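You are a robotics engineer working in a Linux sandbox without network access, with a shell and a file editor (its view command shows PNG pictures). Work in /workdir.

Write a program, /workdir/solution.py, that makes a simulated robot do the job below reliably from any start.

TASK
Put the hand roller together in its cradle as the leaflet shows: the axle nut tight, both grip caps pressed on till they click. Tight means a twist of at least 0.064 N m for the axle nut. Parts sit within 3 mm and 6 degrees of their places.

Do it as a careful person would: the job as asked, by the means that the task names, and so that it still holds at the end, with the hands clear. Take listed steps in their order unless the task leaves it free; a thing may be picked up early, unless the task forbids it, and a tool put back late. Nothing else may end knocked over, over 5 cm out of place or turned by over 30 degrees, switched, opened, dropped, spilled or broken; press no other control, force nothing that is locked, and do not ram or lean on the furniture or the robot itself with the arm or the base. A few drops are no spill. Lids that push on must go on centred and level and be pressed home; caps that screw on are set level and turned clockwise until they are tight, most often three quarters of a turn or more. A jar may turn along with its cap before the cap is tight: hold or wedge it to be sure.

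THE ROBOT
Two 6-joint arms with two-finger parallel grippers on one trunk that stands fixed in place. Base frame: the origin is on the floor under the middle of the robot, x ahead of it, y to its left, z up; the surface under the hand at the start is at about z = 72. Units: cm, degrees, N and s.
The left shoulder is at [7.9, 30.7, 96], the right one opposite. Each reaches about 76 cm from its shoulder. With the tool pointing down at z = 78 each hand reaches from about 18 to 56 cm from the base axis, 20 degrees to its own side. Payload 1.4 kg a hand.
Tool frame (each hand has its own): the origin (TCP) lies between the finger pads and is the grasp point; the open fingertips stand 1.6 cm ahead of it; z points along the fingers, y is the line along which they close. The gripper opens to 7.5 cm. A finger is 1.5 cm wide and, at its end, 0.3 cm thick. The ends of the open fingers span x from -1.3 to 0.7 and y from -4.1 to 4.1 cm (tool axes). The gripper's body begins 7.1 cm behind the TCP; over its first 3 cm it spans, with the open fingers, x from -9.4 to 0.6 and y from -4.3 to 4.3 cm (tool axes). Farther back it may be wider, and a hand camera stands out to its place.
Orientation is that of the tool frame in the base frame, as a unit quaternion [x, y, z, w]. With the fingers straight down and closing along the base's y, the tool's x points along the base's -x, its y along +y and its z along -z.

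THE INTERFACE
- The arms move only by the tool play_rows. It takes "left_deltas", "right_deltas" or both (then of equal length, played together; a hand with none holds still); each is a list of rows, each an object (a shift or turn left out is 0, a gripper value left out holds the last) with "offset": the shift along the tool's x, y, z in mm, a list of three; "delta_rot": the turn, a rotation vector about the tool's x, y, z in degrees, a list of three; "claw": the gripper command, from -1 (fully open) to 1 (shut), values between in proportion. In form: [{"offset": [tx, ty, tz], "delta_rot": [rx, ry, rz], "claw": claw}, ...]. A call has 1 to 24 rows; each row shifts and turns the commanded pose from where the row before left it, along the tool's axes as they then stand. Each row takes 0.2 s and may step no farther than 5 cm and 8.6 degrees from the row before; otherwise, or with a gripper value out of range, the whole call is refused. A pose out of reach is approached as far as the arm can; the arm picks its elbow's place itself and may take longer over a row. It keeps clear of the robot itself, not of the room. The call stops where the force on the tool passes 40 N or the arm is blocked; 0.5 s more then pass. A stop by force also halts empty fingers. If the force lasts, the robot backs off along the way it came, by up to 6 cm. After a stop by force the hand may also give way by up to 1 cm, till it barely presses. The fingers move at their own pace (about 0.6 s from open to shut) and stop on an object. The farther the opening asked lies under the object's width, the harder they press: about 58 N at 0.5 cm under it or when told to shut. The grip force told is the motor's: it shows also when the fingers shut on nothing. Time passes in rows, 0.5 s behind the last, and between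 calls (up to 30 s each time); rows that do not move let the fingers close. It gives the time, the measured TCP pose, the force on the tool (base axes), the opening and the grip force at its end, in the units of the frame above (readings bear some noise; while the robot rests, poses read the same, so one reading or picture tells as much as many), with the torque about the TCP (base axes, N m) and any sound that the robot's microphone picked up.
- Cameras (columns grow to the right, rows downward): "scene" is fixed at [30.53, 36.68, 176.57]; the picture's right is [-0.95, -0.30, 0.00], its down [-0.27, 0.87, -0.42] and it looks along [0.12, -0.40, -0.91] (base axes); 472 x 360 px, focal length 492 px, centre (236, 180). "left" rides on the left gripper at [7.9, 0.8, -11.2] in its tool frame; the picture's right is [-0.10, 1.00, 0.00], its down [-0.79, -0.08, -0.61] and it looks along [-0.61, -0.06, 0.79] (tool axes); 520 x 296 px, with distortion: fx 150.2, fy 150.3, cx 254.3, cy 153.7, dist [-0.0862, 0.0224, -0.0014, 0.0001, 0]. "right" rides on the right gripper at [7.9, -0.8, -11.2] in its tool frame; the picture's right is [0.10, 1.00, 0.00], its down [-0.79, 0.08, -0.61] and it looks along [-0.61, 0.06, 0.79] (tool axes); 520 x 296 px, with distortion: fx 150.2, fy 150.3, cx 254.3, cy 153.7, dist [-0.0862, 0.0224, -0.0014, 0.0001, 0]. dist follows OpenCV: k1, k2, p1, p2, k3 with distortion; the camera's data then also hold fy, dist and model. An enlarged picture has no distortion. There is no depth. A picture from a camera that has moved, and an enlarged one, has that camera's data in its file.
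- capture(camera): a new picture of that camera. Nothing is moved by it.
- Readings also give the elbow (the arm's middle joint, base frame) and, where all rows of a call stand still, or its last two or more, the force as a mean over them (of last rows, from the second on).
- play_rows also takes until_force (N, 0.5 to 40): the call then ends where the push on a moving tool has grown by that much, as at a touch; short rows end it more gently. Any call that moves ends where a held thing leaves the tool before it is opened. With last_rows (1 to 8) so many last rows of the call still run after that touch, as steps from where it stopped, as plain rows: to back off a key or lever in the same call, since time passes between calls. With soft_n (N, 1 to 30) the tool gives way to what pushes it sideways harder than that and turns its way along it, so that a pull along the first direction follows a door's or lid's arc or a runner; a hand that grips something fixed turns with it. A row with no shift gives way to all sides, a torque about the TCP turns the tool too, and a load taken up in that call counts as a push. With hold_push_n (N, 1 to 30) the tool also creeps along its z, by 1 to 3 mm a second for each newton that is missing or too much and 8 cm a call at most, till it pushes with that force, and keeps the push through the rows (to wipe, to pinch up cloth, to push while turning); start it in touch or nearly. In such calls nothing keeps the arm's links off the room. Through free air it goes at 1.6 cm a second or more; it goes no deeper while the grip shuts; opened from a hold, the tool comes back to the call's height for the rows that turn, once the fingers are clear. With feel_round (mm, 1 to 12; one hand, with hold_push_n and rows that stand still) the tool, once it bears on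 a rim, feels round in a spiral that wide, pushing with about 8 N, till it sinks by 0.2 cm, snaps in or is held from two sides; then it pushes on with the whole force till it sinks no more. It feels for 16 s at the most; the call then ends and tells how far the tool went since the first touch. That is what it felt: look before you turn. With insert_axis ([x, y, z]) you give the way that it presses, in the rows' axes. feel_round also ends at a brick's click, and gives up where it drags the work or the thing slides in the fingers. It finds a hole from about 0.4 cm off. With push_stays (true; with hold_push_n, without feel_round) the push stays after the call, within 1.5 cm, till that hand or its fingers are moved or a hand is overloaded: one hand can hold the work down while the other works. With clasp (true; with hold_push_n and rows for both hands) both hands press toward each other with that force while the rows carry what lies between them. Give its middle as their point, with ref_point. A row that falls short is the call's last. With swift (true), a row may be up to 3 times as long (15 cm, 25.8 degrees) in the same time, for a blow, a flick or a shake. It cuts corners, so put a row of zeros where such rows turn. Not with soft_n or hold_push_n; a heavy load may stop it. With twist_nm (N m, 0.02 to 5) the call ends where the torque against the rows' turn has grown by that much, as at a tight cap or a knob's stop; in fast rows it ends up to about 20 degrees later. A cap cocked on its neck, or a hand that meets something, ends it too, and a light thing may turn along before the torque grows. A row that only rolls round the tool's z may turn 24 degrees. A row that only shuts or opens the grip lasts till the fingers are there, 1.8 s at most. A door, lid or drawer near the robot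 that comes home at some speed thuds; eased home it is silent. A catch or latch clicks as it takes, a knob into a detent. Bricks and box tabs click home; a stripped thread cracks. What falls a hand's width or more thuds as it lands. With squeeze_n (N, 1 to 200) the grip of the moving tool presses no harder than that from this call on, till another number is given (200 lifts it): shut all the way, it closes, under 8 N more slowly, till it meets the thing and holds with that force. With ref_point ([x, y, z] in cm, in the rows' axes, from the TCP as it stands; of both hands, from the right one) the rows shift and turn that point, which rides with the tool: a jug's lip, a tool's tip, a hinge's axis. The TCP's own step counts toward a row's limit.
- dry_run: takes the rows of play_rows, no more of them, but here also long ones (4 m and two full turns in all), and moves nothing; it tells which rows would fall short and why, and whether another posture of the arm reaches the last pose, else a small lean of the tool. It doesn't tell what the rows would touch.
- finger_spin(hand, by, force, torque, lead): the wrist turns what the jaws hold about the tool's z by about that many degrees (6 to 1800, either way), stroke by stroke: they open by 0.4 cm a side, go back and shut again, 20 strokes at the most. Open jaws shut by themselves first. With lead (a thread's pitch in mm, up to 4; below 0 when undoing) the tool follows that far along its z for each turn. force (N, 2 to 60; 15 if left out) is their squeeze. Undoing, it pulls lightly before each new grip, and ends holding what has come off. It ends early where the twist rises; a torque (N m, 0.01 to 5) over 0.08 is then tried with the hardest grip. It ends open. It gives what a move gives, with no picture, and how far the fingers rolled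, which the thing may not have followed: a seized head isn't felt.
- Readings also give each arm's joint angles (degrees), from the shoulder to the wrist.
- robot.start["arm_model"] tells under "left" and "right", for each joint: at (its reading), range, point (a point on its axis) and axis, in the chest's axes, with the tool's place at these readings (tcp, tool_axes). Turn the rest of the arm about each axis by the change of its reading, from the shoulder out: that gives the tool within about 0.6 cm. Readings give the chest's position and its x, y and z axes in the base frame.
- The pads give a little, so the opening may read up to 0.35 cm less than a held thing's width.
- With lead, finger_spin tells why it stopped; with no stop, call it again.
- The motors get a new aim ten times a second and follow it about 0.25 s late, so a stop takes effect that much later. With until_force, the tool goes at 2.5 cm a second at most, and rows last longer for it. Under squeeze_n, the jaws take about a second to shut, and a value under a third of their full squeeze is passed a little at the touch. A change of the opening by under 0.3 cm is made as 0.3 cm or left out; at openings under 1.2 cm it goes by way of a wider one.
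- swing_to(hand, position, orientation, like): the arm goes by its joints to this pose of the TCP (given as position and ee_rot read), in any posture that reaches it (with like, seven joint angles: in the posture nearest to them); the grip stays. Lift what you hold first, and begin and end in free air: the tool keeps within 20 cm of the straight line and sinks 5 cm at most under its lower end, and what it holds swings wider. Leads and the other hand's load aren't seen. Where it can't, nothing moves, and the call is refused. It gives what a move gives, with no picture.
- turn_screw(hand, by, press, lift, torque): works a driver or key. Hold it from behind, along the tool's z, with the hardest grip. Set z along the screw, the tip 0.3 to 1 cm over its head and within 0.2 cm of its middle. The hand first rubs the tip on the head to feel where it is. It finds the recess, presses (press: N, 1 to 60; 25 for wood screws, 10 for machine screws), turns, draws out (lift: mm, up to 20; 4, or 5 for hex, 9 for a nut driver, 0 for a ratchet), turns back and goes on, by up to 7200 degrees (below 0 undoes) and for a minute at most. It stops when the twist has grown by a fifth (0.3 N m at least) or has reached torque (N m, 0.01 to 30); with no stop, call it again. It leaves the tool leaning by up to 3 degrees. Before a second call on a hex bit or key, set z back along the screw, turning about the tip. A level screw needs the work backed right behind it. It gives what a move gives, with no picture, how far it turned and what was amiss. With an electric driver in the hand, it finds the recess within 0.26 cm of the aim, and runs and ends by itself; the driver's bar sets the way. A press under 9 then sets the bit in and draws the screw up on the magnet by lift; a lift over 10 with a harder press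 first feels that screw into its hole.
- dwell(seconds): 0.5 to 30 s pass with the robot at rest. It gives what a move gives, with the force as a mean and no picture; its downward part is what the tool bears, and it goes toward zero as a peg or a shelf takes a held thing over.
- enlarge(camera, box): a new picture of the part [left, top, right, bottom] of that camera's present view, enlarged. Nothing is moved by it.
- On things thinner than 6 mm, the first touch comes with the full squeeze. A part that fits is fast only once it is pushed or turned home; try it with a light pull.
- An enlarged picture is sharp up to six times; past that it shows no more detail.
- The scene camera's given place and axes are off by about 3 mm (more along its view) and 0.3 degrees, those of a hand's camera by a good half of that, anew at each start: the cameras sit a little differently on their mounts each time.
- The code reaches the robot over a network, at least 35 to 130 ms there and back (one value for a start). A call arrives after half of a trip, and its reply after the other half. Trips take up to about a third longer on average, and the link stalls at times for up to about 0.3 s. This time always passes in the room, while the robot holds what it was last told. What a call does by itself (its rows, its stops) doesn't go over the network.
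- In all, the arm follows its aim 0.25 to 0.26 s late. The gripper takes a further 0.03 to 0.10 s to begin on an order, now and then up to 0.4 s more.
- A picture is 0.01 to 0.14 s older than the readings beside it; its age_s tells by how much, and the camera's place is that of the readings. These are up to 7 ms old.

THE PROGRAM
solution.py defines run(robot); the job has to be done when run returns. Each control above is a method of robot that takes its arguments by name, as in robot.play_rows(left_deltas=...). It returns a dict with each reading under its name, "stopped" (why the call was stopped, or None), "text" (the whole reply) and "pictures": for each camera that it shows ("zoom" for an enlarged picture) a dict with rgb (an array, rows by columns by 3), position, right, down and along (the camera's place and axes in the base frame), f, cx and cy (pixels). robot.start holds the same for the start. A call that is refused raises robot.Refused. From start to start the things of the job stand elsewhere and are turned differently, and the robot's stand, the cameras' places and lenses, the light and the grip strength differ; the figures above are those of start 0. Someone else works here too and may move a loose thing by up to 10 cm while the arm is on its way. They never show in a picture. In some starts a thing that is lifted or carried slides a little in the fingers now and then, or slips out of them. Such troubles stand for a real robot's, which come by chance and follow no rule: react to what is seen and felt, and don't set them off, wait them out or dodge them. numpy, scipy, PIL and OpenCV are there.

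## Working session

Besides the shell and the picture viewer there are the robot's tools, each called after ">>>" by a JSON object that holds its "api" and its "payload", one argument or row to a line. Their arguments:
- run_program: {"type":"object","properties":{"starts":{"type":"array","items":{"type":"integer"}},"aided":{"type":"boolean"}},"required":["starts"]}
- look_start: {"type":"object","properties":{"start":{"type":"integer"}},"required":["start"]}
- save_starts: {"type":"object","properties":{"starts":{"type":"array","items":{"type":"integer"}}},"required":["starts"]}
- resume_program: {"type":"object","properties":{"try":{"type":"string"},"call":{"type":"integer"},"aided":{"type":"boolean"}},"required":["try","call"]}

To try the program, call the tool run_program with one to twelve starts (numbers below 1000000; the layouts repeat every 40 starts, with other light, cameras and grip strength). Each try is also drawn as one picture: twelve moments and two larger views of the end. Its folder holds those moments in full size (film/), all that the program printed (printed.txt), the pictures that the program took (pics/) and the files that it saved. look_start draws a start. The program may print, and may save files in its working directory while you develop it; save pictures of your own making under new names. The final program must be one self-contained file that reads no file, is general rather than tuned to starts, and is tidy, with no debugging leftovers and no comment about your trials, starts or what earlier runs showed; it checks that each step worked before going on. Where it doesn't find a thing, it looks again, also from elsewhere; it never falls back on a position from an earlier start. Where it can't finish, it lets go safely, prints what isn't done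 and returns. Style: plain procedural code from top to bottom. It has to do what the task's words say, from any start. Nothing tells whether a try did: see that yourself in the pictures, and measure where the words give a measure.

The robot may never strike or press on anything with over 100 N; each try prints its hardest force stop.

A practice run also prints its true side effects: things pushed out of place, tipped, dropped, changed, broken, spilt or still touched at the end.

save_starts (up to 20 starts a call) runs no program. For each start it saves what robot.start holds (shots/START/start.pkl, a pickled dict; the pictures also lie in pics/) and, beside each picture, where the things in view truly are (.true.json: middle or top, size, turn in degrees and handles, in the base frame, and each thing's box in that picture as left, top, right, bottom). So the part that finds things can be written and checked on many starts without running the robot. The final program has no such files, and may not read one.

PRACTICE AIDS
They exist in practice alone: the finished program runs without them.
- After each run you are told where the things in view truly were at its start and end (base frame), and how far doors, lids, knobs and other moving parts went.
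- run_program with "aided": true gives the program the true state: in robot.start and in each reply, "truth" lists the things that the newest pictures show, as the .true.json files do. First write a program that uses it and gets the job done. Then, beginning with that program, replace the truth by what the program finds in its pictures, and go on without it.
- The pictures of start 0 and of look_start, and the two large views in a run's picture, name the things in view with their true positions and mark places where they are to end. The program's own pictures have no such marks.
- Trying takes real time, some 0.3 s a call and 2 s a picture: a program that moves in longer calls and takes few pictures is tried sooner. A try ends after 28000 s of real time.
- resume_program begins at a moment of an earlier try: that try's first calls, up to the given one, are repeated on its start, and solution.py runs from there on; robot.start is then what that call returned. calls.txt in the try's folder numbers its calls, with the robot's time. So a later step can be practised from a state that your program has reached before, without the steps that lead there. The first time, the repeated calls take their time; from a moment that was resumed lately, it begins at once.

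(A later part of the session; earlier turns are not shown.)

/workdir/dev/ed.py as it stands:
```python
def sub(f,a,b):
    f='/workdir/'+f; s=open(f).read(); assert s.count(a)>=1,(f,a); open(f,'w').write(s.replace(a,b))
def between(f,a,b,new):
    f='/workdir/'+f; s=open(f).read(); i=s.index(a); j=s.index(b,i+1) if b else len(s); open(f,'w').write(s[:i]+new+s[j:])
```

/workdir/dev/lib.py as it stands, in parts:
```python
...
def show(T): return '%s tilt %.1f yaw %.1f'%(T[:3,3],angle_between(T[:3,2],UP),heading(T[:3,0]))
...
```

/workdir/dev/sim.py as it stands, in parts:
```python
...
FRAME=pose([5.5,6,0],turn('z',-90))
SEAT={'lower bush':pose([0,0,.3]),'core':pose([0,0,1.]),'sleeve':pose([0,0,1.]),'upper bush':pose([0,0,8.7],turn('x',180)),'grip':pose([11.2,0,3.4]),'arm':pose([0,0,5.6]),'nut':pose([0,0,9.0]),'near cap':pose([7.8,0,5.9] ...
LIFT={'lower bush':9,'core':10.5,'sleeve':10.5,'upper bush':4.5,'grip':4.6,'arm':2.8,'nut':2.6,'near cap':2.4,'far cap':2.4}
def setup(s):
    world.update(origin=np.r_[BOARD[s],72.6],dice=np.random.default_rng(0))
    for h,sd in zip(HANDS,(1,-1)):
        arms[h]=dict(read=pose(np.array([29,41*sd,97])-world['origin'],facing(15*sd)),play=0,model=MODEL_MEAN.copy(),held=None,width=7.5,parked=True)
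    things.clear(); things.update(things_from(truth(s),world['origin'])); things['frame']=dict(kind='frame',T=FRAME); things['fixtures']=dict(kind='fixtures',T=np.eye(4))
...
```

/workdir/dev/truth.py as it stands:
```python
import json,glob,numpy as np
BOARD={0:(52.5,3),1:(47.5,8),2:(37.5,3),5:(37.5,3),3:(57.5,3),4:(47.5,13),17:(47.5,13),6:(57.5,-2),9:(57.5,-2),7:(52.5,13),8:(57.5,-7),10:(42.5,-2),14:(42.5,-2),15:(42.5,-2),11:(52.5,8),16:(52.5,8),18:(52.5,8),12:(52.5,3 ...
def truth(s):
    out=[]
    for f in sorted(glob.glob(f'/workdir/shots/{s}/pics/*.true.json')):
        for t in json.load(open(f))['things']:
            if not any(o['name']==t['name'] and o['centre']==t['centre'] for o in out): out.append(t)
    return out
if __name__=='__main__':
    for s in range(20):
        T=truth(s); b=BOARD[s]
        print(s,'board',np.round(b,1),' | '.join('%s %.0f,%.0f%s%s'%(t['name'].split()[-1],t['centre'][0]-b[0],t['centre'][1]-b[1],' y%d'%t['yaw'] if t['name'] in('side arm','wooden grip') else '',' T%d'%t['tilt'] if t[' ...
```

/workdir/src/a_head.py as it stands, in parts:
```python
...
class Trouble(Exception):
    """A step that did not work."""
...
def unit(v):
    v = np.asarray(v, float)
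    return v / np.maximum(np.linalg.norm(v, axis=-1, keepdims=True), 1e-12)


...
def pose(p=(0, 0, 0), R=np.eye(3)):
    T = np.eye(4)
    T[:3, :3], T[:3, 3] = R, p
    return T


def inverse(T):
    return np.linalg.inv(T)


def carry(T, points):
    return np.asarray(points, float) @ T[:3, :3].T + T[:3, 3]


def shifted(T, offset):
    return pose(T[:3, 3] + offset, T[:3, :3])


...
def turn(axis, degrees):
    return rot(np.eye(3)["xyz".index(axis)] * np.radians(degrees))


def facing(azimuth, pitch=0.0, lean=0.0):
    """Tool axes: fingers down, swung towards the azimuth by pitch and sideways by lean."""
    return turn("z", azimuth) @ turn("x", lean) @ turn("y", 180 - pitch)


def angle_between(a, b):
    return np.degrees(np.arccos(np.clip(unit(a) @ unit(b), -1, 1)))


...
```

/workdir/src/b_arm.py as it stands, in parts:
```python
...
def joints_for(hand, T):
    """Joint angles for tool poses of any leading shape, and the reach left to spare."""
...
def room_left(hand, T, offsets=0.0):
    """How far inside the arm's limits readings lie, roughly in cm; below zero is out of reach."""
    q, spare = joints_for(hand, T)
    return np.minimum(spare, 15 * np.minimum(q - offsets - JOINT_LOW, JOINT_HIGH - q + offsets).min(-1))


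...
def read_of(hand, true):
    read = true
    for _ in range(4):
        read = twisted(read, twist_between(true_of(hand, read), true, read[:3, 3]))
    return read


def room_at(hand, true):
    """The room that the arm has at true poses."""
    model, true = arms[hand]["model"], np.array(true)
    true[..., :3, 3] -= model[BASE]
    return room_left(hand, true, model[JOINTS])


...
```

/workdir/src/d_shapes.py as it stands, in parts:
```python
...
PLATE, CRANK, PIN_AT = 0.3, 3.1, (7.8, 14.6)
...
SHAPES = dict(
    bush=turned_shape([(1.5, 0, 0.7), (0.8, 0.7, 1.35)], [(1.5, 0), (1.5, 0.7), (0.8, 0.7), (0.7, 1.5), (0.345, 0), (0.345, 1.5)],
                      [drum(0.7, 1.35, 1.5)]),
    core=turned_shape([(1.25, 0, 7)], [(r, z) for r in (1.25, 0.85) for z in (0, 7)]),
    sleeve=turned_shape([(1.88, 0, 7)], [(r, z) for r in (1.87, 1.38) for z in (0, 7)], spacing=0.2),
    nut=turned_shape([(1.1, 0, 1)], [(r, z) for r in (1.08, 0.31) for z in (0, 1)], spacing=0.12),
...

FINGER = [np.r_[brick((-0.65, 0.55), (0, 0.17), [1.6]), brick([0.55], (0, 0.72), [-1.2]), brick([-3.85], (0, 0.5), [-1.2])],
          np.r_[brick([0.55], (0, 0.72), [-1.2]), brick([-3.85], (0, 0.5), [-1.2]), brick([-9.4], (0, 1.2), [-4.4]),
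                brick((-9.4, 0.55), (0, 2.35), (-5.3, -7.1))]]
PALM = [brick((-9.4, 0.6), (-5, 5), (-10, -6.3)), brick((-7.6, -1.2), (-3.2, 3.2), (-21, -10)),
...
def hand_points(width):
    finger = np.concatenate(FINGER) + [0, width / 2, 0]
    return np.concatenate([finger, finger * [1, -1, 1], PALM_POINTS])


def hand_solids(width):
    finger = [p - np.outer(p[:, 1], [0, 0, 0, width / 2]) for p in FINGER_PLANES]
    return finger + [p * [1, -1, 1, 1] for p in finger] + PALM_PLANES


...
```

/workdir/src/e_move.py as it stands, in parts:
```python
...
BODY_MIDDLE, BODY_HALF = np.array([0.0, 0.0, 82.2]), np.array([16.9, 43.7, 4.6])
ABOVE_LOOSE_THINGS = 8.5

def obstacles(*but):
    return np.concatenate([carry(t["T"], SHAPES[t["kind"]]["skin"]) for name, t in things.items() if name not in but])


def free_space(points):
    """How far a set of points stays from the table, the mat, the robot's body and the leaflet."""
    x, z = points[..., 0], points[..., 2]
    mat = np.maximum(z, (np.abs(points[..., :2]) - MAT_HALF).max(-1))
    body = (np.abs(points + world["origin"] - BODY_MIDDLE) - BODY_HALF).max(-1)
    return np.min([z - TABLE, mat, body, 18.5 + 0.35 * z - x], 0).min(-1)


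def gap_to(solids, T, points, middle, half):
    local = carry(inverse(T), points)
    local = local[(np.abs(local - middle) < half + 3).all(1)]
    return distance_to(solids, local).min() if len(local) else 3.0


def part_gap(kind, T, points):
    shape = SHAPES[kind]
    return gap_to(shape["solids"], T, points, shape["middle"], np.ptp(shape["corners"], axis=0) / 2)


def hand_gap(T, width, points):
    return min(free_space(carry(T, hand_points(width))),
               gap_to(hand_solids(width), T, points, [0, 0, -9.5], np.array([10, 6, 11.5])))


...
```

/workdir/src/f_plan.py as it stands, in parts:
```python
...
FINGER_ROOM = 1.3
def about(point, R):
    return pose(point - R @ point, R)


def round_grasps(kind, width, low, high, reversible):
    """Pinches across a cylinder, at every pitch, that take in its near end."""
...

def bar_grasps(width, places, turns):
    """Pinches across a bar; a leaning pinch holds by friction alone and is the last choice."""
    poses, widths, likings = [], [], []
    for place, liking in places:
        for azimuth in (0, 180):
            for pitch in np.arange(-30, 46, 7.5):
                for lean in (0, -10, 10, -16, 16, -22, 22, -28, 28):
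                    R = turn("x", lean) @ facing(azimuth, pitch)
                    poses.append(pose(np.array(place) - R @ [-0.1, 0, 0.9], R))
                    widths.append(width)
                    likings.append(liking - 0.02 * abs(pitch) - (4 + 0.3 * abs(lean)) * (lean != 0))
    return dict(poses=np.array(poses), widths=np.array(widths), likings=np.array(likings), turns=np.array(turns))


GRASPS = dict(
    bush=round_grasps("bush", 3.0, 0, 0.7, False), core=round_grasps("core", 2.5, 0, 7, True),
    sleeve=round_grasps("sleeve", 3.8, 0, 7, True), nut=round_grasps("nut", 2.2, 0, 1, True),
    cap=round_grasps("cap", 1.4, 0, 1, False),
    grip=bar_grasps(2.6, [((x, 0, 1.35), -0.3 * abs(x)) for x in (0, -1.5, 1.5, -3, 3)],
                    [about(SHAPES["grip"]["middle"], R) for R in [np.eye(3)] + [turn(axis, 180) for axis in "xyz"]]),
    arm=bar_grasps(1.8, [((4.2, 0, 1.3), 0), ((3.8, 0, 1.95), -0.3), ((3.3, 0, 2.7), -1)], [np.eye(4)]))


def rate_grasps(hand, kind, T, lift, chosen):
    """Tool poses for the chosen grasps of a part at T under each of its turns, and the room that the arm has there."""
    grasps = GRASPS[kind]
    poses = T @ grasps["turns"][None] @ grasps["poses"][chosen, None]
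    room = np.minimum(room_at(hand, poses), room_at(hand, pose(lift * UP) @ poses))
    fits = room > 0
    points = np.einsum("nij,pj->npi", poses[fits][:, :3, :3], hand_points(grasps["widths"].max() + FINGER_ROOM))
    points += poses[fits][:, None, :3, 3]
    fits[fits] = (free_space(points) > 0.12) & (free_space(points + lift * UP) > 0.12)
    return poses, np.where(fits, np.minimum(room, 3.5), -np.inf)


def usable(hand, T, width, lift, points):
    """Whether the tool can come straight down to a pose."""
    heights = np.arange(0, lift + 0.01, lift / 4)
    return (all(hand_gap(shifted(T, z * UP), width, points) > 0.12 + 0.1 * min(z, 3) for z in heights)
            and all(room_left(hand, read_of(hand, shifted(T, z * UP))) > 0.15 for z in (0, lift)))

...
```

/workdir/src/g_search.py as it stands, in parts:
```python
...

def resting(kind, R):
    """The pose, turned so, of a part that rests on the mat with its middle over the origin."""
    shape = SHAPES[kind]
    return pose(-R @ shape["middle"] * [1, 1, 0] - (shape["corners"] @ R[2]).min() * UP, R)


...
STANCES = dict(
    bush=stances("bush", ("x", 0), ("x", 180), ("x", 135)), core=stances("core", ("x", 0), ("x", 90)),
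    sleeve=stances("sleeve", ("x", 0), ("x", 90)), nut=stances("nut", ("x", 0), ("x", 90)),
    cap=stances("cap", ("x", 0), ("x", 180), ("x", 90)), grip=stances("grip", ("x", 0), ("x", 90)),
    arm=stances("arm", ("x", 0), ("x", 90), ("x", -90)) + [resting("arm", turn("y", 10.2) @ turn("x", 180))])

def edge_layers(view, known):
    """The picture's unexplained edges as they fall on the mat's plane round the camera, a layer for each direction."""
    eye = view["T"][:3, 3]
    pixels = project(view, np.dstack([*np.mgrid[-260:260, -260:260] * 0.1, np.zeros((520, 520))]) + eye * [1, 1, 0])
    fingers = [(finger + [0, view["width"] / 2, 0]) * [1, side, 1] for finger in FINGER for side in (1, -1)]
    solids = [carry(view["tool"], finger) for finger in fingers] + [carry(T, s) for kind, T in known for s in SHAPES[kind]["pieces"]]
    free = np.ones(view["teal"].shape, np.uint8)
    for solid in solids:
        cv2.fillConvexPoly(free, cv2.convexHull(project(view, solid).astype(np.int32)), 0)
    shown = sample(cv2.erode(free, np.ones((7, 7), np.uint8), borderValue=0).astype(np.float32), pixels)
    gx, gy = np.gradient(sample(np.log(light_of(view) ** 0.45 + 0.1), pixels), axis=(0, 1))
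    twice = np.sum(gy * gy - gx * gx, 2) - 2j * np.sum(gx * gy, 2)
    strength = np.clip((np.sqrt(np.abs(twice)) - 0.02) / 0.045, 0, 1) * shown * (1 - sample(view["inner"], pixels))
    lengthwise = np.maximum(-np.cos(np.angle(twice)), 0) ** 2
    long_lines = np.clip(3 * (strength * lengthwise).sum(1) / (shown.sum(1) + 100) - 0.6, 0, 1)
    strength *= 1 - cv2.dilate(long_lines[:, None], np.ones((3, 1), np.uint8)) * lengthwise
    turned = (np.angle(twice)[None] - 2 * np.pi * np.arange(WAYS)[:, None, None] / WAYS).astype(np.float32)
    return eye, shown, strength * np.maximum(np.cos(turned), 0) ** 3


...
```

```bash
cd /workdir; python3 - <<'E'
import sys; sys.path.insert(0,'dev')
from ed import *
# ---------- planner
between('src/f_plan.py','def bar_grasps',None,'''def bar_grasps(width, places, turns):
    """Pinches across a bar; one that leans about the bar's edge holds by friction alone and is the last choice."""
    poses, likings = [], []
    for place, edge, liking in places:
        for azimuth in (0, 180):
            for pitch in np.arange(-30, 53, 7.5):
                for lean in (0, -8, 8, -13, 13, -18, 18, -23, 23):
                    R = rot(unit(edge) * np.radians(lean)) @ facing(azimuth, pitch)
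                    poses.append(pose(np.array(place) - R @ [-0.1, 0, 0.9], R))
                    likings.append(liking - 0.02 * abs(pitch) - (3 + 0.3 * abs(lean)) * (lean != 0))
    return dict(poses=np.array(poses), widths=np.full(len(poses), width), likings=np.array(likings), turns=np.array(turns))


RAMP = (2.1, 0, -CRANK)
GRASPS = dict(
    bush=round_grasps("bush", 3.0, 0, 0.7, False), core=round_grasps("core", 2.5, 0, 7, True),
    sleeve=round_grasps("sleeve", 3.8, 0, 7, True), nut=round_grasps("nut", 2.2, 0, 1, True),
    cap=round_grasps("cap", 1.4, 0, 1, False),
    grip=bar_grasps(2.6, [((x, 0, 1.35), (1, 0, 0), -0.3 * abs(x)) for x in (0, -1.5, 1.5, -3, 3)],
                    [about(SHAPES["grip"]["middle"], R) for R in [np.eye(3)] + [turn(axis, 180) for axis in "xyz"]]),
    arm=bar_grasps(1.8, [((4.2, 0, 1.3), RAMP, 0), ((3.8, 0, 1.95), RAMP, -0.3), ((3.3, 0, 2.7), RAMP, -1)], [np.eye(4)]))


# ---------------------------------------------------------------- planning a carry
# Worths are at most zero: they count the want of room in the arm and dislike of the grasp.

AMPLE_ROOM, RELAY_COST = 3.5, 3.0
HAND_HULL = hand_points(0)[ConvexHull(hand_points(0)).vertices]


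def rate_grasp(hand, kind, k, places, lift):
    """The worth of a grasp at each of these poses of the part; minus infinity where it cannot be."""
    poses = places @ GRASPS[kind]["poses"][k]
    room = np.minimum(room_at(hand, poses), room_at(hand, pose(lift * UP) @ poses))
    floor = np.minimum((places[..., 2, :3] @ SHAPES[kind]["corners"].T).min(-1) + places[..., 2, 3], 0)
    for normal, limit in ((UP, floor), (LEAFLET[:3], -LEAFLET[3])):
        local = normal @ poses[..., :3, :3]
        lowest = (local @ HAND_HULL.T).min(-1) - np.abs(local[..., 1]) * GRASPS[kind]["widths"][k] / 2
        room[lowest + poses[..., :3, 3] @ normal < limit + 0.1] = 0
    return np.where(room > 0, np.minimum(room - AMPLE_ROOM, 0), -np.inf)


def usable(hand, T, width, lift, points):
    """Whether the tool can come straight down to a pose."""
    heights = np.arange(0, lift + 0.01, lift / 4)
    return (all(hand_gap(shifted(T, z * UP), width, points) > 0.12 + 0.1 * min(z, 3) for z in heights)
            and all(room_left(hand, read_of(hand, shifted(T, z * UP))) > 0.15 for z in (0, lift)))


def best_usable(hand, poses, worths, width, lift, points):
    """The pose with the most room for both the arm and the hand, and its worth."""
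    found = [(-np.inf, -np.inf, 0)]
    for k in np.argsort(-worths)[:24]:
        if np.isfinite(worths[k]) and usable(hand, poses[k], width, lift, points):
            q = joints_for(hand, poses[k])[0]
            gap = min(gap_to(hand_solids(width), poses[k], points, [0, 0, -9.5], np.array([10, 6, 11.5])), 1)
            found.append((worths[k] + 2 * gap - 0.4 * np.abs(q[4:]).sum(), worths[k] + gap - 1, k))
    _, worth, k = max(found)
    return poses[k], worth


def plan_carry(name, ends, lift, bonus=0.0):
    """The best way to take a part to one of these poses with a single grasp."""
    kind, points, options = things[name]["kind"], obstacles(name), []
    grasps = GRASPS[kind]
    starts = things[name]["T"] @ grasps["turns"]
    for hand in HANDS:
        for k, liking in enumerate(grasps["likings"]):
            picks = 0.5 * rate_grasp(hand, kind, k, starts, 3.0)
            if np.isfinite(picks.max()):
                places = rate_grasp(hand, kind, k, ends, lift) + bonus
                options.append((picks.max() + places.max() + liking, hand, k, picks, places))
    best = dict(worth=-np.inf)
    for hope, hand, k, picks, places in sorted(options, key=lambda option: -option[0])[:80]:
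        if hope < best["worth"] + 0.3 or hope == -np.inf:
            break
        width, grasp = grasps["widths"][k], grasps["poses"][k]
        place, place_worth = best_usable(hand, ends @ grasp, places, width + 0.8, lift, points)
        pick, pick_worth = best_usable(hand, starts @ grasp, picks, width + FINGER_ROOM, 3.0, points)
        worth = pick_worth + place_worth + grasps["likings"][k]
        if worth > best["worth"]:
            best = dict(hand=hand, worth=worth, width=width, grasp=grasp, start=pick @ inverse(grasp), end=place @ inverse(grasp))
    return best


def depots(name, leans=(0, 15, -15)):
    """Free poses on the mat for putting a part down: each as it rests, then as it may lean when let go."""
    kind, points = things[name]["kind"], obstacles(name)
    spots = np.array([(x, y, 0.0) for x in (-12, -8, -4, 0) for y in range(-30, 31, 5)])
    free = np.array([np.linalg.norm((points - spot)[:, :2], axis=1).min() for spot in spots])
    liking = np.minimum(free, 5 if SHAPES[kind]["round"] else 9) - 0.1 * np.linalg.norm(spots + world["origin"] - [42, 0, MAT_HEIGHT], axis=1)
    found = []
    for _ in range(4):
        spot = spots[liking.argmax()]
        liking[np.linalg.norm(spots - spot, axis=1) < 7] = -np.inf
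        for stance in STANCES[kind]:
            ways = np.array([resting(kind, turn("x", lean) @ stance[:3, :3]) for lean in leans])
            for yaw in range(0, 360, 30 if SHAPES[kind]["round"] else 15):
                poses = pose(spot, turn("z", yaw)) @ ways
                if part_gap(kind, poses[0], points) > 1.8 and np.all(np.abs(carry(poses[0], SHAPES[kind]["corners"])[:, :2]) < MAT_HALF):
                    found.append(poses)
    return np.array(found).reshape(-1, len(leans), 4, 4)


def plan_relay(name, ends, lift):
    """The first carry of the best way to one of these poses on which the part is put down once or twice."""
    kind, places = things[name]["kind"], depots(name)
    grasps, lean_cost = GRASPS[kind], np.array([0.0, 2.0, 2.0])
    if not len(places):
        return dict(worth=-np.inf)
    places = places[:, :, None] @ grasps["turns"]
    pairs = [(hand, k) for hand in HANDS for k in range(len(grasps["poses"]))]
    at_end = np.array([rate_grasp(hand, kind, k, ends, lift).max() for hand, k in pairs])
    at_depot = np.array([rate_grasp(hand, kind, k, places, 3.0).max(-1) for hand, k in pairs])
    picking = 0.5 * at_depot[:, :, 0] + np.tile(grasps["likings"], 2)[:, None]
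    onward = (picking + at_end[:, None]).max(0)
    by_another = ((at_depot - lean_cost).max(2) + onward).max(1) - RELAY_COST
    onward = np.maximum(onward, (picking + by_another[:, None]).max(0))
    bonus = np.broadcast_to((onward[:, None] - lean_cost)[..., None], places.shape[:3]) - RELAY_COST
    return dict(plan_carry(name, places.reshape(-1, 4, 4), 3.0, bonus.ravel()), relay=True)


def plan_way(name, end, lift):
    ends = end @ GRASPS[things[name]["kind"]]["turns"]
    plan = dict(plan_carry(name, ends, lift), relay=False)
    if plan["worth"] < -RELAY_COST:
        relay = plan_relay(name, ends, lift)
        plan = relay if relay["worth"] > plan["worth"] + 1.5 else plan
    if plan["worth"] == -np.inf:
        raise Trouble("the %s cannot be brought to its place" % name)
    return plan
''')
sub('src/e_move.py','''    x, z = points[..., 0], points[..., 2]
    mat = np.maximum(z, (np.abs(points[..., :2]) - MAT_HALF).max(-1))
    body = (np.abs(points + world["origin"] - BODY_MIDDLE) - BODY_HALF).max(-1)
    return np.min([z - TABLE, mat, body, 18.5 + 0.35 * z - x], 0).min(-1)
''','''    body = (np.abs(points + world["origin"] - BODY_MIDDLE) - BODY_HALF).max(-1)
    return min(above_ground(points), body.min(), (points @ LEAFLET[:3]).min() + LEAFLET[3])
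''')
sub('src/e_move.py','''def free_space(points):''','''def above_ground(points):
    return np.minimum(points[:, 2] - TABLE, np.maximum(points[:, 2], (np.abs(points[:, :2]) - MAT_HALF).max(1))).min()


def free_space(points):''')
sub('src/e_move.py','ABOVE_LOOSE_THINGS = 8.5','LEAFLET = np.array([-1.0, 0.0, 0.35, 18.5])\nABOVE_LOOSE_THINGS = 8.5')
# ---------- stances move to shapes
s=open('src/g_search.py').read()
i=s.index('def resting'); j=s.index('def edge_layers')
block=s[i:j]; open('src/g_search.py','w').write(s[:i]+s[j:])
sub('src/d_shapes.py','FINGER = [np.r_','\n'+block.rstrip()+'\n\nFINGER = [np.r_')
E
cd dev; python3 - <<'E'
import sys
from ed import *
between('dev/sim.py',"if __name__=='__main__':",None,'''def short(T): return '%s'%np.round(T[:3,2],2)
if __name__=='__main__':
  for s in map(int,sys.argv[1:]):
    setup(s); print('start',s,BOARD[s])
    for n in SEAT:
        if n not in things: continue
        for hop in range(4):
            t=time.time(); end=shifted(FRAME@SEAT[n],[0,0,2.4 if n=='lower bush' else 0.05])
            try: p=plan_way(n,end,LIFT[n])
            except Trouble as e: print(' ',n,'NONE %.1fs'%(time.time()-t)); break
            if p['worth']<-2 or hop: print(' ',n,things[n]['T'][:2,3]+world['origin'][:2],'%.1fs'%(time.time()-t),p['hand'],'%.1f'%p['worth'],short(p['start']@p['grasp']),short(p['end']@p['grasp']),'g',short(p['grasp']),'y',p['grasp'][:3,1],'RELAY '+show(p['end']) if p['relay'] else '')
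            if not p['relay']: break
            k=things[n]['kind']; E=p['end']
            c=[(angle_between(st[2,:3],(E@tn)[2,:3]),i,j) for i,st in enumerate(STANCES[k]) for j,tn in enumerate(GRASPS[k]['turns'])]
            a,i,j=min(c); E=E@GRASPS[k]['turns'][j]; u=E[:3,:3]@STANCES[k][i][2,:3]
            R=rot(unit(np.cross(u,UP))*np.radians(a))@E[:3,:3]
            things[n]['T']=shifted(resting(k,R),carry(E,SHAPES[k]['middle'])*[1,1,0])
        things[n]['T']=FRAME@SEAT[n]
''')
E
export OMP_NUM_THREADS=1; (python3 sim.py 0 3 6 7 8 9 > /tmp/o1 2>&1 &  python3 sim.py 10 11 12 14 16 17 18 19 > /tmp/o2 2>&1; wait); cat /tmp/o1 /tmp/o2 | sed 's/  */ /g; s/\[ /[/g; s/ \]/]/g; s/dir //g'
```

```text
start 0 (52.5, 3)
 grip [50.3 -21.5] 12.7s right -4.5 [0.23 -0.45 -0.87] [-0. 0.5 -0.87] g [-0.5 0. -0.87] y [0. 1. 0.] 
 arm [42. 16.56] 4.9s left -5.3 [-0.32 -0.63 -0.71] [0. -0.71 -0.71] g [0.71 0. -0.71] y [0. 1. 0.] 
 nut [40.7 -32.5] 4.4s right -3.0 [0.7 -0.06 -0.71] [0.54 0.45 -0.71] g [0.71 0. -0.71] y [0. 1. 0.] 
start 3 (57.5, 3)
 grip [52.6 -32.4] 10.4s right -14.5 [0. -0. -1.] [0. -0. -1.] g [0. 0. -1.] y [0. 1. 0.] RELAY [-12. -25. 0.] tilt 0.0 yaw -45.0
 grip [45.5 -22.] 12.0s right -14.4 [0. -0. -1.] [0. -0. -1.] g [0. 0. -1.] y [0. 1. 0.] RELAY [-12. -25. 0.] tilt 0.0 yaw -45.0
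 grip [45.5 -22.] 13.3s right -14.4 [0. -0. -1.] [0. -0. -1.] g [0. 0. -1.] y [0. 1. 0.] RELAY [-12. -25. 0.] tilt 0.0 yaw -45.0
 grip [45.5 -22.] 17.7s right -14.4 [0. -0. -1.] [0. -0. -1.] g [0. 0. -1.] y [0. 1. 0.] RELAY [-12. -25. 0.] tilt 0.0 yaw -45.0
 arm [42.34 0.52] 4.6s left -16.7 [0. -0. -1.] [0. 0. -1.] g [-0. 0. -1.] y [-0. -1. 0.] RELAY [-10.01 22.44 0.] tilt 0.0 yaw -105.0
 arm [47.49 25.44] 6.6s right -13.9 [0.54 0.52 -0.66] [0.38 0.64 -0.66] g [-0.64 0.38 -0.66] y [-0.32 -0.92 -0.22] 
start 6 (57.5, -2)
 grip [40.3 -16.5] 23.3s right -11.2 [0.11 0.52 -0.84] [0.19 0.5 -0.84] g [0.5 -0.19 -0.84] y [-0. -0.97 0.22] 
 arm [53.64 -6.34] 3.2s left -14.8 [0.35 -0.35 -0.87] [0.13 0.48 -0.87] g [-0.5 0. -0.87] y [-0. -1. 0.] RELAY [-10.01 22.44 0.] tilt 0.0 yaw -105.0
 arm [47.49 20.44] 5.5s right -11.8 [0.54 0.52 -0.66] [0.38 0.64 -0.66] g [-0.64 0.38 -0.66] y [-0.32 -0.92 -0.22] 
start 7 (52.5, 13)
 grip [37.6 -0.8] 16.7s left -4.5 [0.6 0.37 -0.71] [-0. -0.71 -0.71] g [-0.71 0. -0.71] y [-0. -1. 0.] 
 arm [36.17 19.33] 9.2s left -4.0 [0.7 0.1 -0.71] [0. -0.71 -0.71] g [0.71 0. -0.71] y [0. 1. 0.] 
 near cap [54.9 13.6] 1.0s left -2.3 [0.7 0.06 -0.71] [0.66 -0.24 -0.71] g [0.71 0. -0.71] y [0. 1. 0.] 
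start 8 (57.5, -7)
 grip [45.1 -21.9] 13.7s right -11.1 [-0. 0.26 -0.97] [0.22 0.13 -0.97] g [-0.13 0.22 -0.97] y [0. 0.97 0.22] 
 arm [42.6 -8.53] 5.0s right -13.3 [0.13 0.03 -0.99] [0.03 -0.13 -0.99] g [0.13 0. -0.99] y [0. 1. 0.] RELAY [-13.99 -12.56 0.] tilt 0.0 yaw -75.0
 arm [43.51 -19.56] 4.9s right -10.4 [0.12 0.72 -0.68] [0.3 0.67 -0.68] g [-0.67 0.3 -0.68] y [-0.26 -0.95 -0.17] 
start 9 (57.5, -2)
 grip [58.7 -35.7] 11.2s right -14.0 [0.43 -0.25 -0.87] [0.13 0.48 -0.87] g [0.5 0. -0.87] y [0. 1. 0.] RELAY [-0. -20. 0.] tilt 0.0 yaw 75.0
 grip [57.5 -22.] 19.2s right -13.8 [0.1 0.37 -0.92] [0.1 0.37 -0.92] g [-0.38 0. -0.92] y [0. 1. 0.] RELAY [-0. -20. -0.] tilt 0.0 yaw -105.0
 grip [57.5 -22.] 24.1s right -13.8 [0.1 0.37 -0.92] [0.1 0.37 -0.92] g [-0.38 0. -0.92] y [0. 1. 0.] RELAY [-0. -20. -0.] tilt 0.0 yaw -105.0
 grip [57.5 -22.] 14.8s right -13.8 [0.1 0.37 -0.92] [0.1 0.37 -0.92] g [-0.38 0. -0.92] y [0. 1. 0.] RELAY [-0. -20. -0.] tilt 0.0 yaw -105.0
 arm [55.83 4.04] 3.4s right -11.2 [0.51 0.52 -0.68] [0.3 0.67 -0.68] g [-0.67 0.3 -0.68] y [-0.26 -0.95 -0.17] 
 nut [50.2 -37.] 4.4s right -4.3 [0.69 -0.16 -0.71] [0.61 0.35 -0.71] g [-0.71 0. 0.71] y [0. 1. 0.] 
start 10 (42.5, -2)
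 arm [38.14 1.22] 8.0s right -4.3 [-0. 0. -1.] [0. 0. -1.] g [0. 0. -1.] y [0. 1. 0.] RELAY [-0. -27.7 0.] tilt 0.0 yaw 90.0
 arm [42.5 -29.7] 1.0s right -0.6 [-0. -0.38 -0.92] [0. 0.38 -0.92] g [-0.38 0. -0.92] y [-0. -1. 0.] 
start 11 (52.5, 8)
 grip [41.4 -20.2] 18.5s left -5.2 [0.7 -0.1 -0.71] [-0. -0.71 -0.71] g [-0.71 0. -0.71] y [-0. -1. 0.] 
 arm NONE 4.5s
 nut [54.4 -21.3] 7.6s right -3.6 [0. -0. -1.] [0. 0. -1.] g [-0. 0. 1.] y [0. 1. 0.] RELAY [-12. -15. 1.] tilt 180.0 yaw -150.0
 nut [40.5 -7.] 3.3s left -1.3 [0.32 -0.38 -0.87] [0.49 -0.09 -0.87] g [0.5 0. -0.87] y [0. 1. 0.] 
start 12 (52.5, 3)
 grip [40.5 -16.5] 11.4s right -4.4 [0.03 0.5 -0.87] [0. 0.5 -0.87] g [0.5 -0. -0.87] y [-0. -1. 0.] 
 arm [38.4 0.72] 3.9s left -4.5 [0.68 -0.19 -0.71] [0. -0.71 -0.71] g [0.71 0. -0.71] y [0. 1. 0.] 
start 14 (42.5, -2)
 near cap NONE 3.9s
start 16 (52.5, 8)
 grip [52.5 -16.9] 12.5s right -7.2 [0.1 0.08 -0.99] [0.07 0.11 -0.99] g [0.13 0. -0.99] y [0. 1. 0.] RELAY [-12. -20. 0.] tilt 0.0 yaw 60.0
 grip [40.5 -12.] 15.6s left -5.3 [-0.35 -0.61 -0.71] [-0. -0.71 -0.71] g [-0.71 0. -0.71] y [-0. -1. 0.] 
 arm [50.56 21.98] 5.5s left -3.9 [0.12 -0.7 -0.71] [0. -0.71 -0.71] g [0.71 0. -0.71] y [0. 1. 0.] 
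start 17 (47.5, 13)
 far cap NONE 5.4s
start 18 (52.5, 8)
 grip [46.3 -27.1] 29.7s right -7.2 [0. 0. -1.] [0. -0. -1.] g [0. 0. -1.] y [0. 1. 0.] RELAY [-4. -20. 0.] tilt 0.0 yaw -15.0
 grip [48.5 -12.] 22.1s left -5.1 [0.68 -0.18 -0.71] [-0. -0.71 -0.71] g [-0.71 0. -0.71] y [-0. -1. 0.] 
 arm [49.9 9.14] 7.1s left -5.9 [0. -0. -1.] [0. 0. -1.] g [-0. 0. -1.] y [-0. -1. 0.] RELAY [-10.01 22.44 0.] tilt 0.0 yaw -105.0
 arm [42.49 30.44] 5.5s left -5.8 [-0.16 -0.59 -0.79] [0. -0.61 -0.79] g [0.61 0. -0.79] y [0. 1. 0.] 
start 19 (52.5, 3)
 grip [39.7 -15.6] 11.4s right -4.4 [-0.29 0.41 -0.87] [0. 0.5 -0.87] g [0.5 -0. -0.87] y [-0. -1. 0.] 
 arm [50.6 18.09] 6.4s left -4.5 [0.04 -0.71 -0.71] [0. -0.71 -0.71] g [0.71 0. -0.71] y [0. 1. 0.] 
```

```bash
cd /workdir; python3 - <<'E'
import sys; sys.path.insert(0,'dev')
from ed import *
between('src/f_plan.py','def plan_carry',None,'''def plan_carry(name, ends, lift, bonus=0.0):
    """The best way to take a part to one of these poses with a single grasp."""
    kind, points, options = things[name]["kind"], obstacles(name), []
    grasps = GRASPS[kind]
    starts = things[name]["T"] @ grasps["turns"]
    for hand in HANDS:
        for k, liking in enumerate(grasps["likings"]):
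            picks = 0.5 * rate_grasp(hand, kind, k, starts, 3.0)
            if np.isfinite(picks.max()):
                places = rate_grasp(hand, kind, k, ends, lift) + bonus
                options.append((picks.max() + places.max() + liking, hand, k, picks, places))
    best = dict(worth=-np.inf)
    for hope, hand, k, picks, places in sorted(options, key=lambda option: -option[0])[:80]:
        if hope <= best["worth"] + 0.3:
            break
        width, grasp = grasps["widths"][k], grasps["poses"][k]
        place, place_worth = best_usable(hand, ends @ grasp, places, width + 0.8, lift, points)
        pick, pick_worth = best_usable(hand, starts @ grasp, picks, width + FINGER_ROOM, 3.0, points)
        worth = pick_worth + place_worth + grasps["likings"][k]
        if worth > best["worth"]:
            best = dict(hand=hand, worth=worth, width=width, grasp=grasp, start=pick @ inverse(grasp), end=place @ inverse(grasp))
    return best


def last_grasps(name, ends, lift):
    """The worths of the best grasps with which a part can be put in one of these poses."""
    kind, points, worths = things[name]["kind"], obstacles(name), {}
    grasps = GRASPS[kind]
    rated = [(rate_grasp(hand, kind, k, ends, lift) + liking, hand, k) for hand in HANDS for k, liking in enumerate(grasps["likings"])]
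    for places, hand, k in sorted(rated, key=lambda entry: -entry[0].max()):
        if places.max() <= max([-np.inf, *worths.values()]) - 4:
            break
        worths[hand, k] = best_usable(hand, ends @ grasps["poses"][k], places, grasps["widths"][k] + 0.8, lift, points)[1]
    return worths


def tilt_between(kind, A, B):
    """By how much a part has to be tipped over to get from one pose to another."""
    return min(angle_between(up, B[2, :3]) for up in (A @ GRASPS[kind]["turns"])[:, 2, :3])


def depots(name, stances, leans):
    """Free poses on the mat for putting a part down, each with the leans at which it may be let go there."""
    kind, points, found = things[name]["kind"], obstacles(name), []
    spots = np.array([(x, y, 0.0) for x in (-12, -8, -4, 0) for y in range(-30, 31, 5)])
    free = np.minimum([np.linalg.norm((points - spot)[:, :2], axis=1).min() for spot in spots], 6 if SHAPES[kind]["round"] else 9)
    liking = free - 0.1 * np.linalg.norm(spots + world["origin"] - [42, 0, MAT_HEIGHT], axis=1)
    for _ in range(5):
        spot = spots[liking.argmax()]
        liking[np.linalg.norm(spots - spot, axis=1) < 7] = -np.inf
        for stance in stances:
            ways = np.array([resting(kind, turn("x", lean) @ stance[:3, :3]) for lean in leans])
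            for yaw in range(0, 360, 30 if SHAPES[kind]["round"] else 15):
                poses = pose(spot, turn("z", yaw)) @ ways
                on_mat = np.all(np.abs(carry(poses[0], SHAPES[kind]["corners"])[:, :2]) < MAT_HALF)
                found += [poses] if on_mat and part_gap(kind, poses[0], points) > 1.8 else []
    if not found:
        raise Trouble("there is no room to put the %s down" % name)
    return np.array(found)[:, :, None] @ GRASPS[kind]["turns"]


def plan_relay(name, end, at_end):
    """The first carry of the best way to a pose on which the part is put down, or tipped over, between grasps."""
    kind = things[name]["kind"]
    likings, tipping = GRASPS[kind]["likings"], tilt_between(kind, things[name]["T"], end) > 45
    leans = np.array([0, 15, -15, 30, -30][:1 if not tipping else 3 if kind in ("core", "sleeve") else 5])
    places = depots(name, [T for T in STANCES[kind] if tipping or tilt_between(kind, T, end) < 45], leans)
    pairs = [(hand, k) for hand in HANDS for k in range(len(likings)) if (hand, k) in at_end or tipping and likings[k] > -3]
    at_depot = np.array([rate_grasp(hand, kind, k, places, 3.0).max(-1) for hand, k in pairs])
    holding, costs = np.array([at_end.get(pair, -np.inf) for pair in pairs]), RELAY_COST + np.abs(leans) / 8
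    for _ in range(3):
        onward = (0.5 * at_depot[:, :, 0] + holding[:, None]).max(0)[:, None] - costs
        holding = np.maximum(holding, (at_depot + onward).max((1, 2)) + likings[[k for _, k in pairs]])
    return plan_carry(name, places.reshape(-1, 4, 4), 3.0, np.repeat(onward.ravel(), places.shape[2]))


def plan_way(name, end, lift):
    """The next carry on a part's way to a pose, and whether it is the last."""
    ends = end @ GRASPS[things[name]["kind"]]["turns"]
    direct, relay = plan_carry(name, ends, lift), dict(worth=-np.inf)
    at_end = last_grasps(name, ends, lift) if direct["worth"] < -RELAY_COST - 1 else {}
    if at_end and direct["worth"] < max(at_end.values()) - RELAY_COST - 1:
        relay = plan_relay(name, end, at_end)
    if max(direct["worth"], relay["worth"]) == -np.inf:
        raise Trouble("the %s cannot be brought to its place" % name)
    return (relay, False) if relay["worth"] > direct["worth"] + 1 else (direct, True)
''')
sub('dev/sim.py',"try: p=plan_way(n,end,LIFT[n])","try: p,last=plan_way(n,end,LIFT[n]); p['relay']=not last")
E
cd dev; export OMP_NUM_THREADS=1; (python3 sim.py 0 3 6 7 8 9 > /tmp/o1 2>&1 &  python3 sim.py 10 11 12 14 16 17 18 19 > /tmp/o2 2>&1; wait); cat /tmp/o1 /tmp/o2 | sed 's/  */ /g; s/\[ /[/g; s/ \]/]/g; s/dir //g'
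```

```text
start 0 (52.5, 3)
 grip [50.3 -21.5] 2.7s right -4.5 [0.23 -0.45 -0.87] [-0. 0.5 -0.87] g [-0.5 0. -0.87] y [0. 1. 0.] 
 arm [42. 16.56] 1.2s left -5.3 [-0.32 -0.63 -0.71] [0. -0.71 -0.71] g [0.71 0. -0.71] y [0. 1. 0.] 
 nut [40.7 -32.5] 0.4s right -3.0 [0.7 -0.06 -0.71] [0.54 0.45 -0.71] g [0.71 0. -0.71] y [0. 1. 0.] 
start 3 (57.5, 3)
 grip [52.6 -32.4] 3.6s right -15.5 [0. -0. -1.] [0. -0. -1.] g [0. 0. -1.] y [0. 1. 0.] RELAY [-12. -25. 0.] tilt 0.0 yaw -45.0
 grip [45.5 -22.] 5.5s right -15.4 [0. -0. -1.] [0. -0. -1.] g [0. 0. -1.] y [0. 1. 0.] RELAY [-12. -25. 0.] tilt 0.0 yaw -45.0
 grip [45.5 -22.] 7.5s right -15.4 [0. -0. -1.] [0. -0. -1.] g [0. 0. -1.] y [0. 1. 0.] RELAY [-12. -25. 0.] tilt 0.0 yaw -45.0
 grip [45.5 -22.] 8.7s right -15.4 [0. -0. -1.] [0. -0. -1.] g [0. 0. -1.] y [0. 1. 0.] RELAY [-12. -25. 0.] tilt 0.0 yaw -45.0
 arm [42.34 0.52] 3.1s left -16.9 [0. -0. -1.] [0. 0. -1.] g [-0. 0. -1.] y [-0. -1. 0.] RELAY [-10.01 22.44 0.] tilt 0.0 yaw -105.0
 arm [47.49 25.44] 2.1s right -13.9 [0.54 0.52 -0.66] [0.38 0.64 -0.66] g [-0.64 0.38 -0.66] y [-0.32 -0.92 -0.22] 
start 6 (57.5, -2)
 grip [40.3 -16.5] 5.3s right -11.2 [0.11 0.52 -0.84] [0.19 0.5 -0.84] g [0.5 -0.19 -0.84] y [-0. -0.97 0.22] 
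 arm [53.64 -6.34] 2.2s left -14.8 [0.35 -0.35 -0.87] [0.13 0.48 -0.87] g [-0.5 0. -0.87] y [-0. -1. 0.] RELAY [-10.01 22.44 0.] tilt 0.0 yaw -105.0
 arm [47.49 20.44] 2.0s right -11.8 [0.54 0.52 -0.66] [0.38 0.64 -0.66] g [-0.64 0.38 -0.66] y [-0.32 -0.92 -0.22] 
start 7 (52.5, 13)
 grip [37.6 -0.8] 4.4s left -4.5 [0.6 0.37 -0.71] [-0. -0.71 -0.71] g [-0.71 0. -0.71] y [-0. -1. 0.] 
 arm [36.17 19.33] 1.2s left -4.0 [0.7 0.1 -0.71] [0. -0.71 -0.71] g [0.71 0. -0.71] y [0. 1. 0.] 
 near cap [54.9 13.6] 3.0s left -2.3 [0.7 0.06 -0.71] [0.66 -0.24 -0.71] g [0.71 0. -0.71] y [0. 1. 0.] 
start 8 (57.5, -7)
 grip [45.1 -21.9] 7.7s right -11.1 [-0. 0.26 -0.97] [0.22 0.13 -0.97] g [-0.13 0.22 -0.97] y [0. 0.97 0.22] 
 arm [42.6 -8.53] 2.6s right -13.3 [0.13 0.03 -0.99] [0.03 -0.13 -0.99] g [0.13 0. -0.99] y [0. 1. 0.] RELAY [-13.99 -12.56 0.] tilt 0.0 yaw -75.0
 arm [43.51 -19.56] 2.2s right -10.4 [0.12 0.72 -0.68] [0.3 0.67 -0.68] g [-0.67 0.3 -0.68] y [-0.26 -0.95 -0.17] 
start 9 (57.5, -2)
 grip [58.7 -35.7] 4.9s right -14.8 [0.43 -0.25 -0.87] [0.13 0.48 -0.87] g [0.5 0. -0.87] y [0. 1. 0.] RELAY [-0. -20. 0.] tilt 0.0 yaw 75.0
 grip [57.5 -22.] 6.4s right -14.7 [0.1 0.37 -0.92] [0.1 0.37 -0.92] g [-0.38 0. -0.92] y [0. 1. 0.] RELAY [-0. -20. -0.] tilt 0.0 yaw -105.0
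 grip [57.5 -22.] 8.7s right -14.7 [0.1 0.37 -0.92] [0.1 0.37 -0.92] g [-0.38 0. -0.92] y [0. 1. 0.] RELAY [-0. -20. -0.] tilt 0.0 yaw -105.0
 grip [57.5 -22.] 7.1s right -14.7 [0.1 0.37 -0.92] [0.1 0.37 -0.92] g [-0.38 0. -0.92] y [0. 1. 0.] RELAY [-0. -20. -0.] tilt 0.0 yaw -105.0
 arm [55.83 4.04] 1.3s right -11.2 [0.51 0.52 -0.68] [0.3 0.67 -0.68] g [-0.67 0.3 -0.68] y [-0.26 -0.95 -0.17] 
 nut [50.2 -37.] 4.6s right -4.3 [0.69 -0.16 -0.71] [0.61 0.35 -0.71] g [-0.71 0. 0.71] y [0. 1. 0.] 
start 10 (42.5, -2)
 arm [38.14 1.22] 4.6s left -4.3 [0. -0. -1.] [0. 0. -1.] g [-0. 0. -1.] y [-0. -1. 0.] RELAY [3.44 16.99 0.] tilt 0.0 yaw -165.0
 arm [45.94 14.99] 0.5s right -0.6 [0.48 0.13 -0.87] [0. 0.5 -0.87] g [-0.5 0. -0.87] y [-0. -1. 0.] 
start 11 (52.5, 8)
 grip [41.4 -20.2] 1.8s left -5.2 [0.7 -0.1 -0.71] [-0. -0.71 -0.71] g [-0.71 0. -0.71] y [-0. -1. 0.] 
 arm NONE 1.6s
 nut [54.4 -21.3] 3.8s right -4.3 [0. -0. -1.] [0. 0. -1.] g [-0. 0. 1.] y [0. 1. 0.] RELAY [-12. -25. 1.] tilt 180.0 yaw -160.0
 nut [40.5 -17.] 1.1s left -1.3 [0.32 -0.38 -0.87] [0.49 -0.09 -0.87] g [0.5 0. -0.87] y [0. 1. 0.] 
start 12 (52.5, 3)
 grip [40.5 -16.5] 2.1s right -4.4 [0.03 0.5 -0.87] [0. 0.5 -0.87] g [0.5 -0. -0.87] y [-0. -1. 0.] 
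 arm [38.4 0.72] 2.6s left -4.5 [0.68 -0.19 -0.71] [0. -0.71 -0.71] g [0.71 0. -0.71] y [0. 1. 0.] 
start 14 (42.5, -2)
 near cap [23.9 -26.9] 23.2s left -14.9 [0.05 -0.71 -0.71] [-0.43 -0.25 -0.87] g [-0.71 0. 0.71] y [0. 1. 0.] RELAY [-7.5 15.29 0.93] tilt 105.0 yaw -150.0
 near cap [35.02 13.3] 15.7s left -9.1 [0.22 0.13 -0.97] [0.61 -0.35 -0.71] g [0.97 0. -0.26] y [0. 1. 0.] RELAY [-4.26 -4.85 0.35] tilt 30.0 yaw -30.0
 near cap [38.5 -7.] 2.3s right -0.7 [-0. 0. -1.] [0. -0. -1.] g [0. 0. -1.] y [0. 1. 0.] 
start 16 (52.5, 8)
 grip [52.5 -16.9] 2.9s right -8.3 [0.1 0.08 -0.99] [0.13 -0. -0.99] g [0.13 0. -0.99] y [0. 1. 0.] RELAY [-4. -20. 0.] tilt 0.0 yaw -0.0
 grip [48.5 -12.] 1.8s left -5.1 [0.71 -0. -0.71] [-0. -0.71 -0.71] g [-0.71 0. -0.71] y [-0. -1. 0.] 
 arm [50.56 21.98] 0.5s left -3.9 [0.12 -0.7 -0.71] [0. -0.71 -0.71] g [0.71 0. -0.71] y [0. 1. 0.] 
start 17 (47.5, 13)
 far cap NONE 11.4s
start 18 (52.5, 8)
 grip [46.3 -27.1] 3.3s right -8.1 [0. 0. -1.] [0. -0. -1.] g [0. 0. -1.] y [0. 1. 0.] RELAY [-4. -20. 0.] tilt 0.0 yaw -15.0
 grip [48.5 -12.] 1.9s left -5.1 [0.68 -0.18 -0.71] [-0. -0.71 -0.71] g [-0.71 0. -0.71] y [-0. -1. 0.] 
 arm [49.9 9.14] 1.9s left -6.9 [0. -0. -1.] [0. 0. -1.] g [-0. 0. -1.] y [-0. -1. 0.] RELAY [-4. 22.7 0.] tilt 0.0 yaw -90.0
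 arm [48.5 30.7] 0.6s left -3.9 [-0. -0.71 -0.71] [0. -0.71 -0.71] g [0.71 0. -0.71] y [0. 1. 0.] 
start 19 (52.5, 3)
 grip [39.7 -15.6] 2.0s right -4.4 [-0.29 0.41 -0.87] [0. 0.5 -0.87] g [0.5 -0. -0.87] y [-0. -1. 0.] 
 arm [50.6 18.09] 1.0s left -4.5 [0.04 -0.71 -0.71] [0. -0.71 -0.71] g [0.71 0. -0.71] y [0. 1. 0.] 
```

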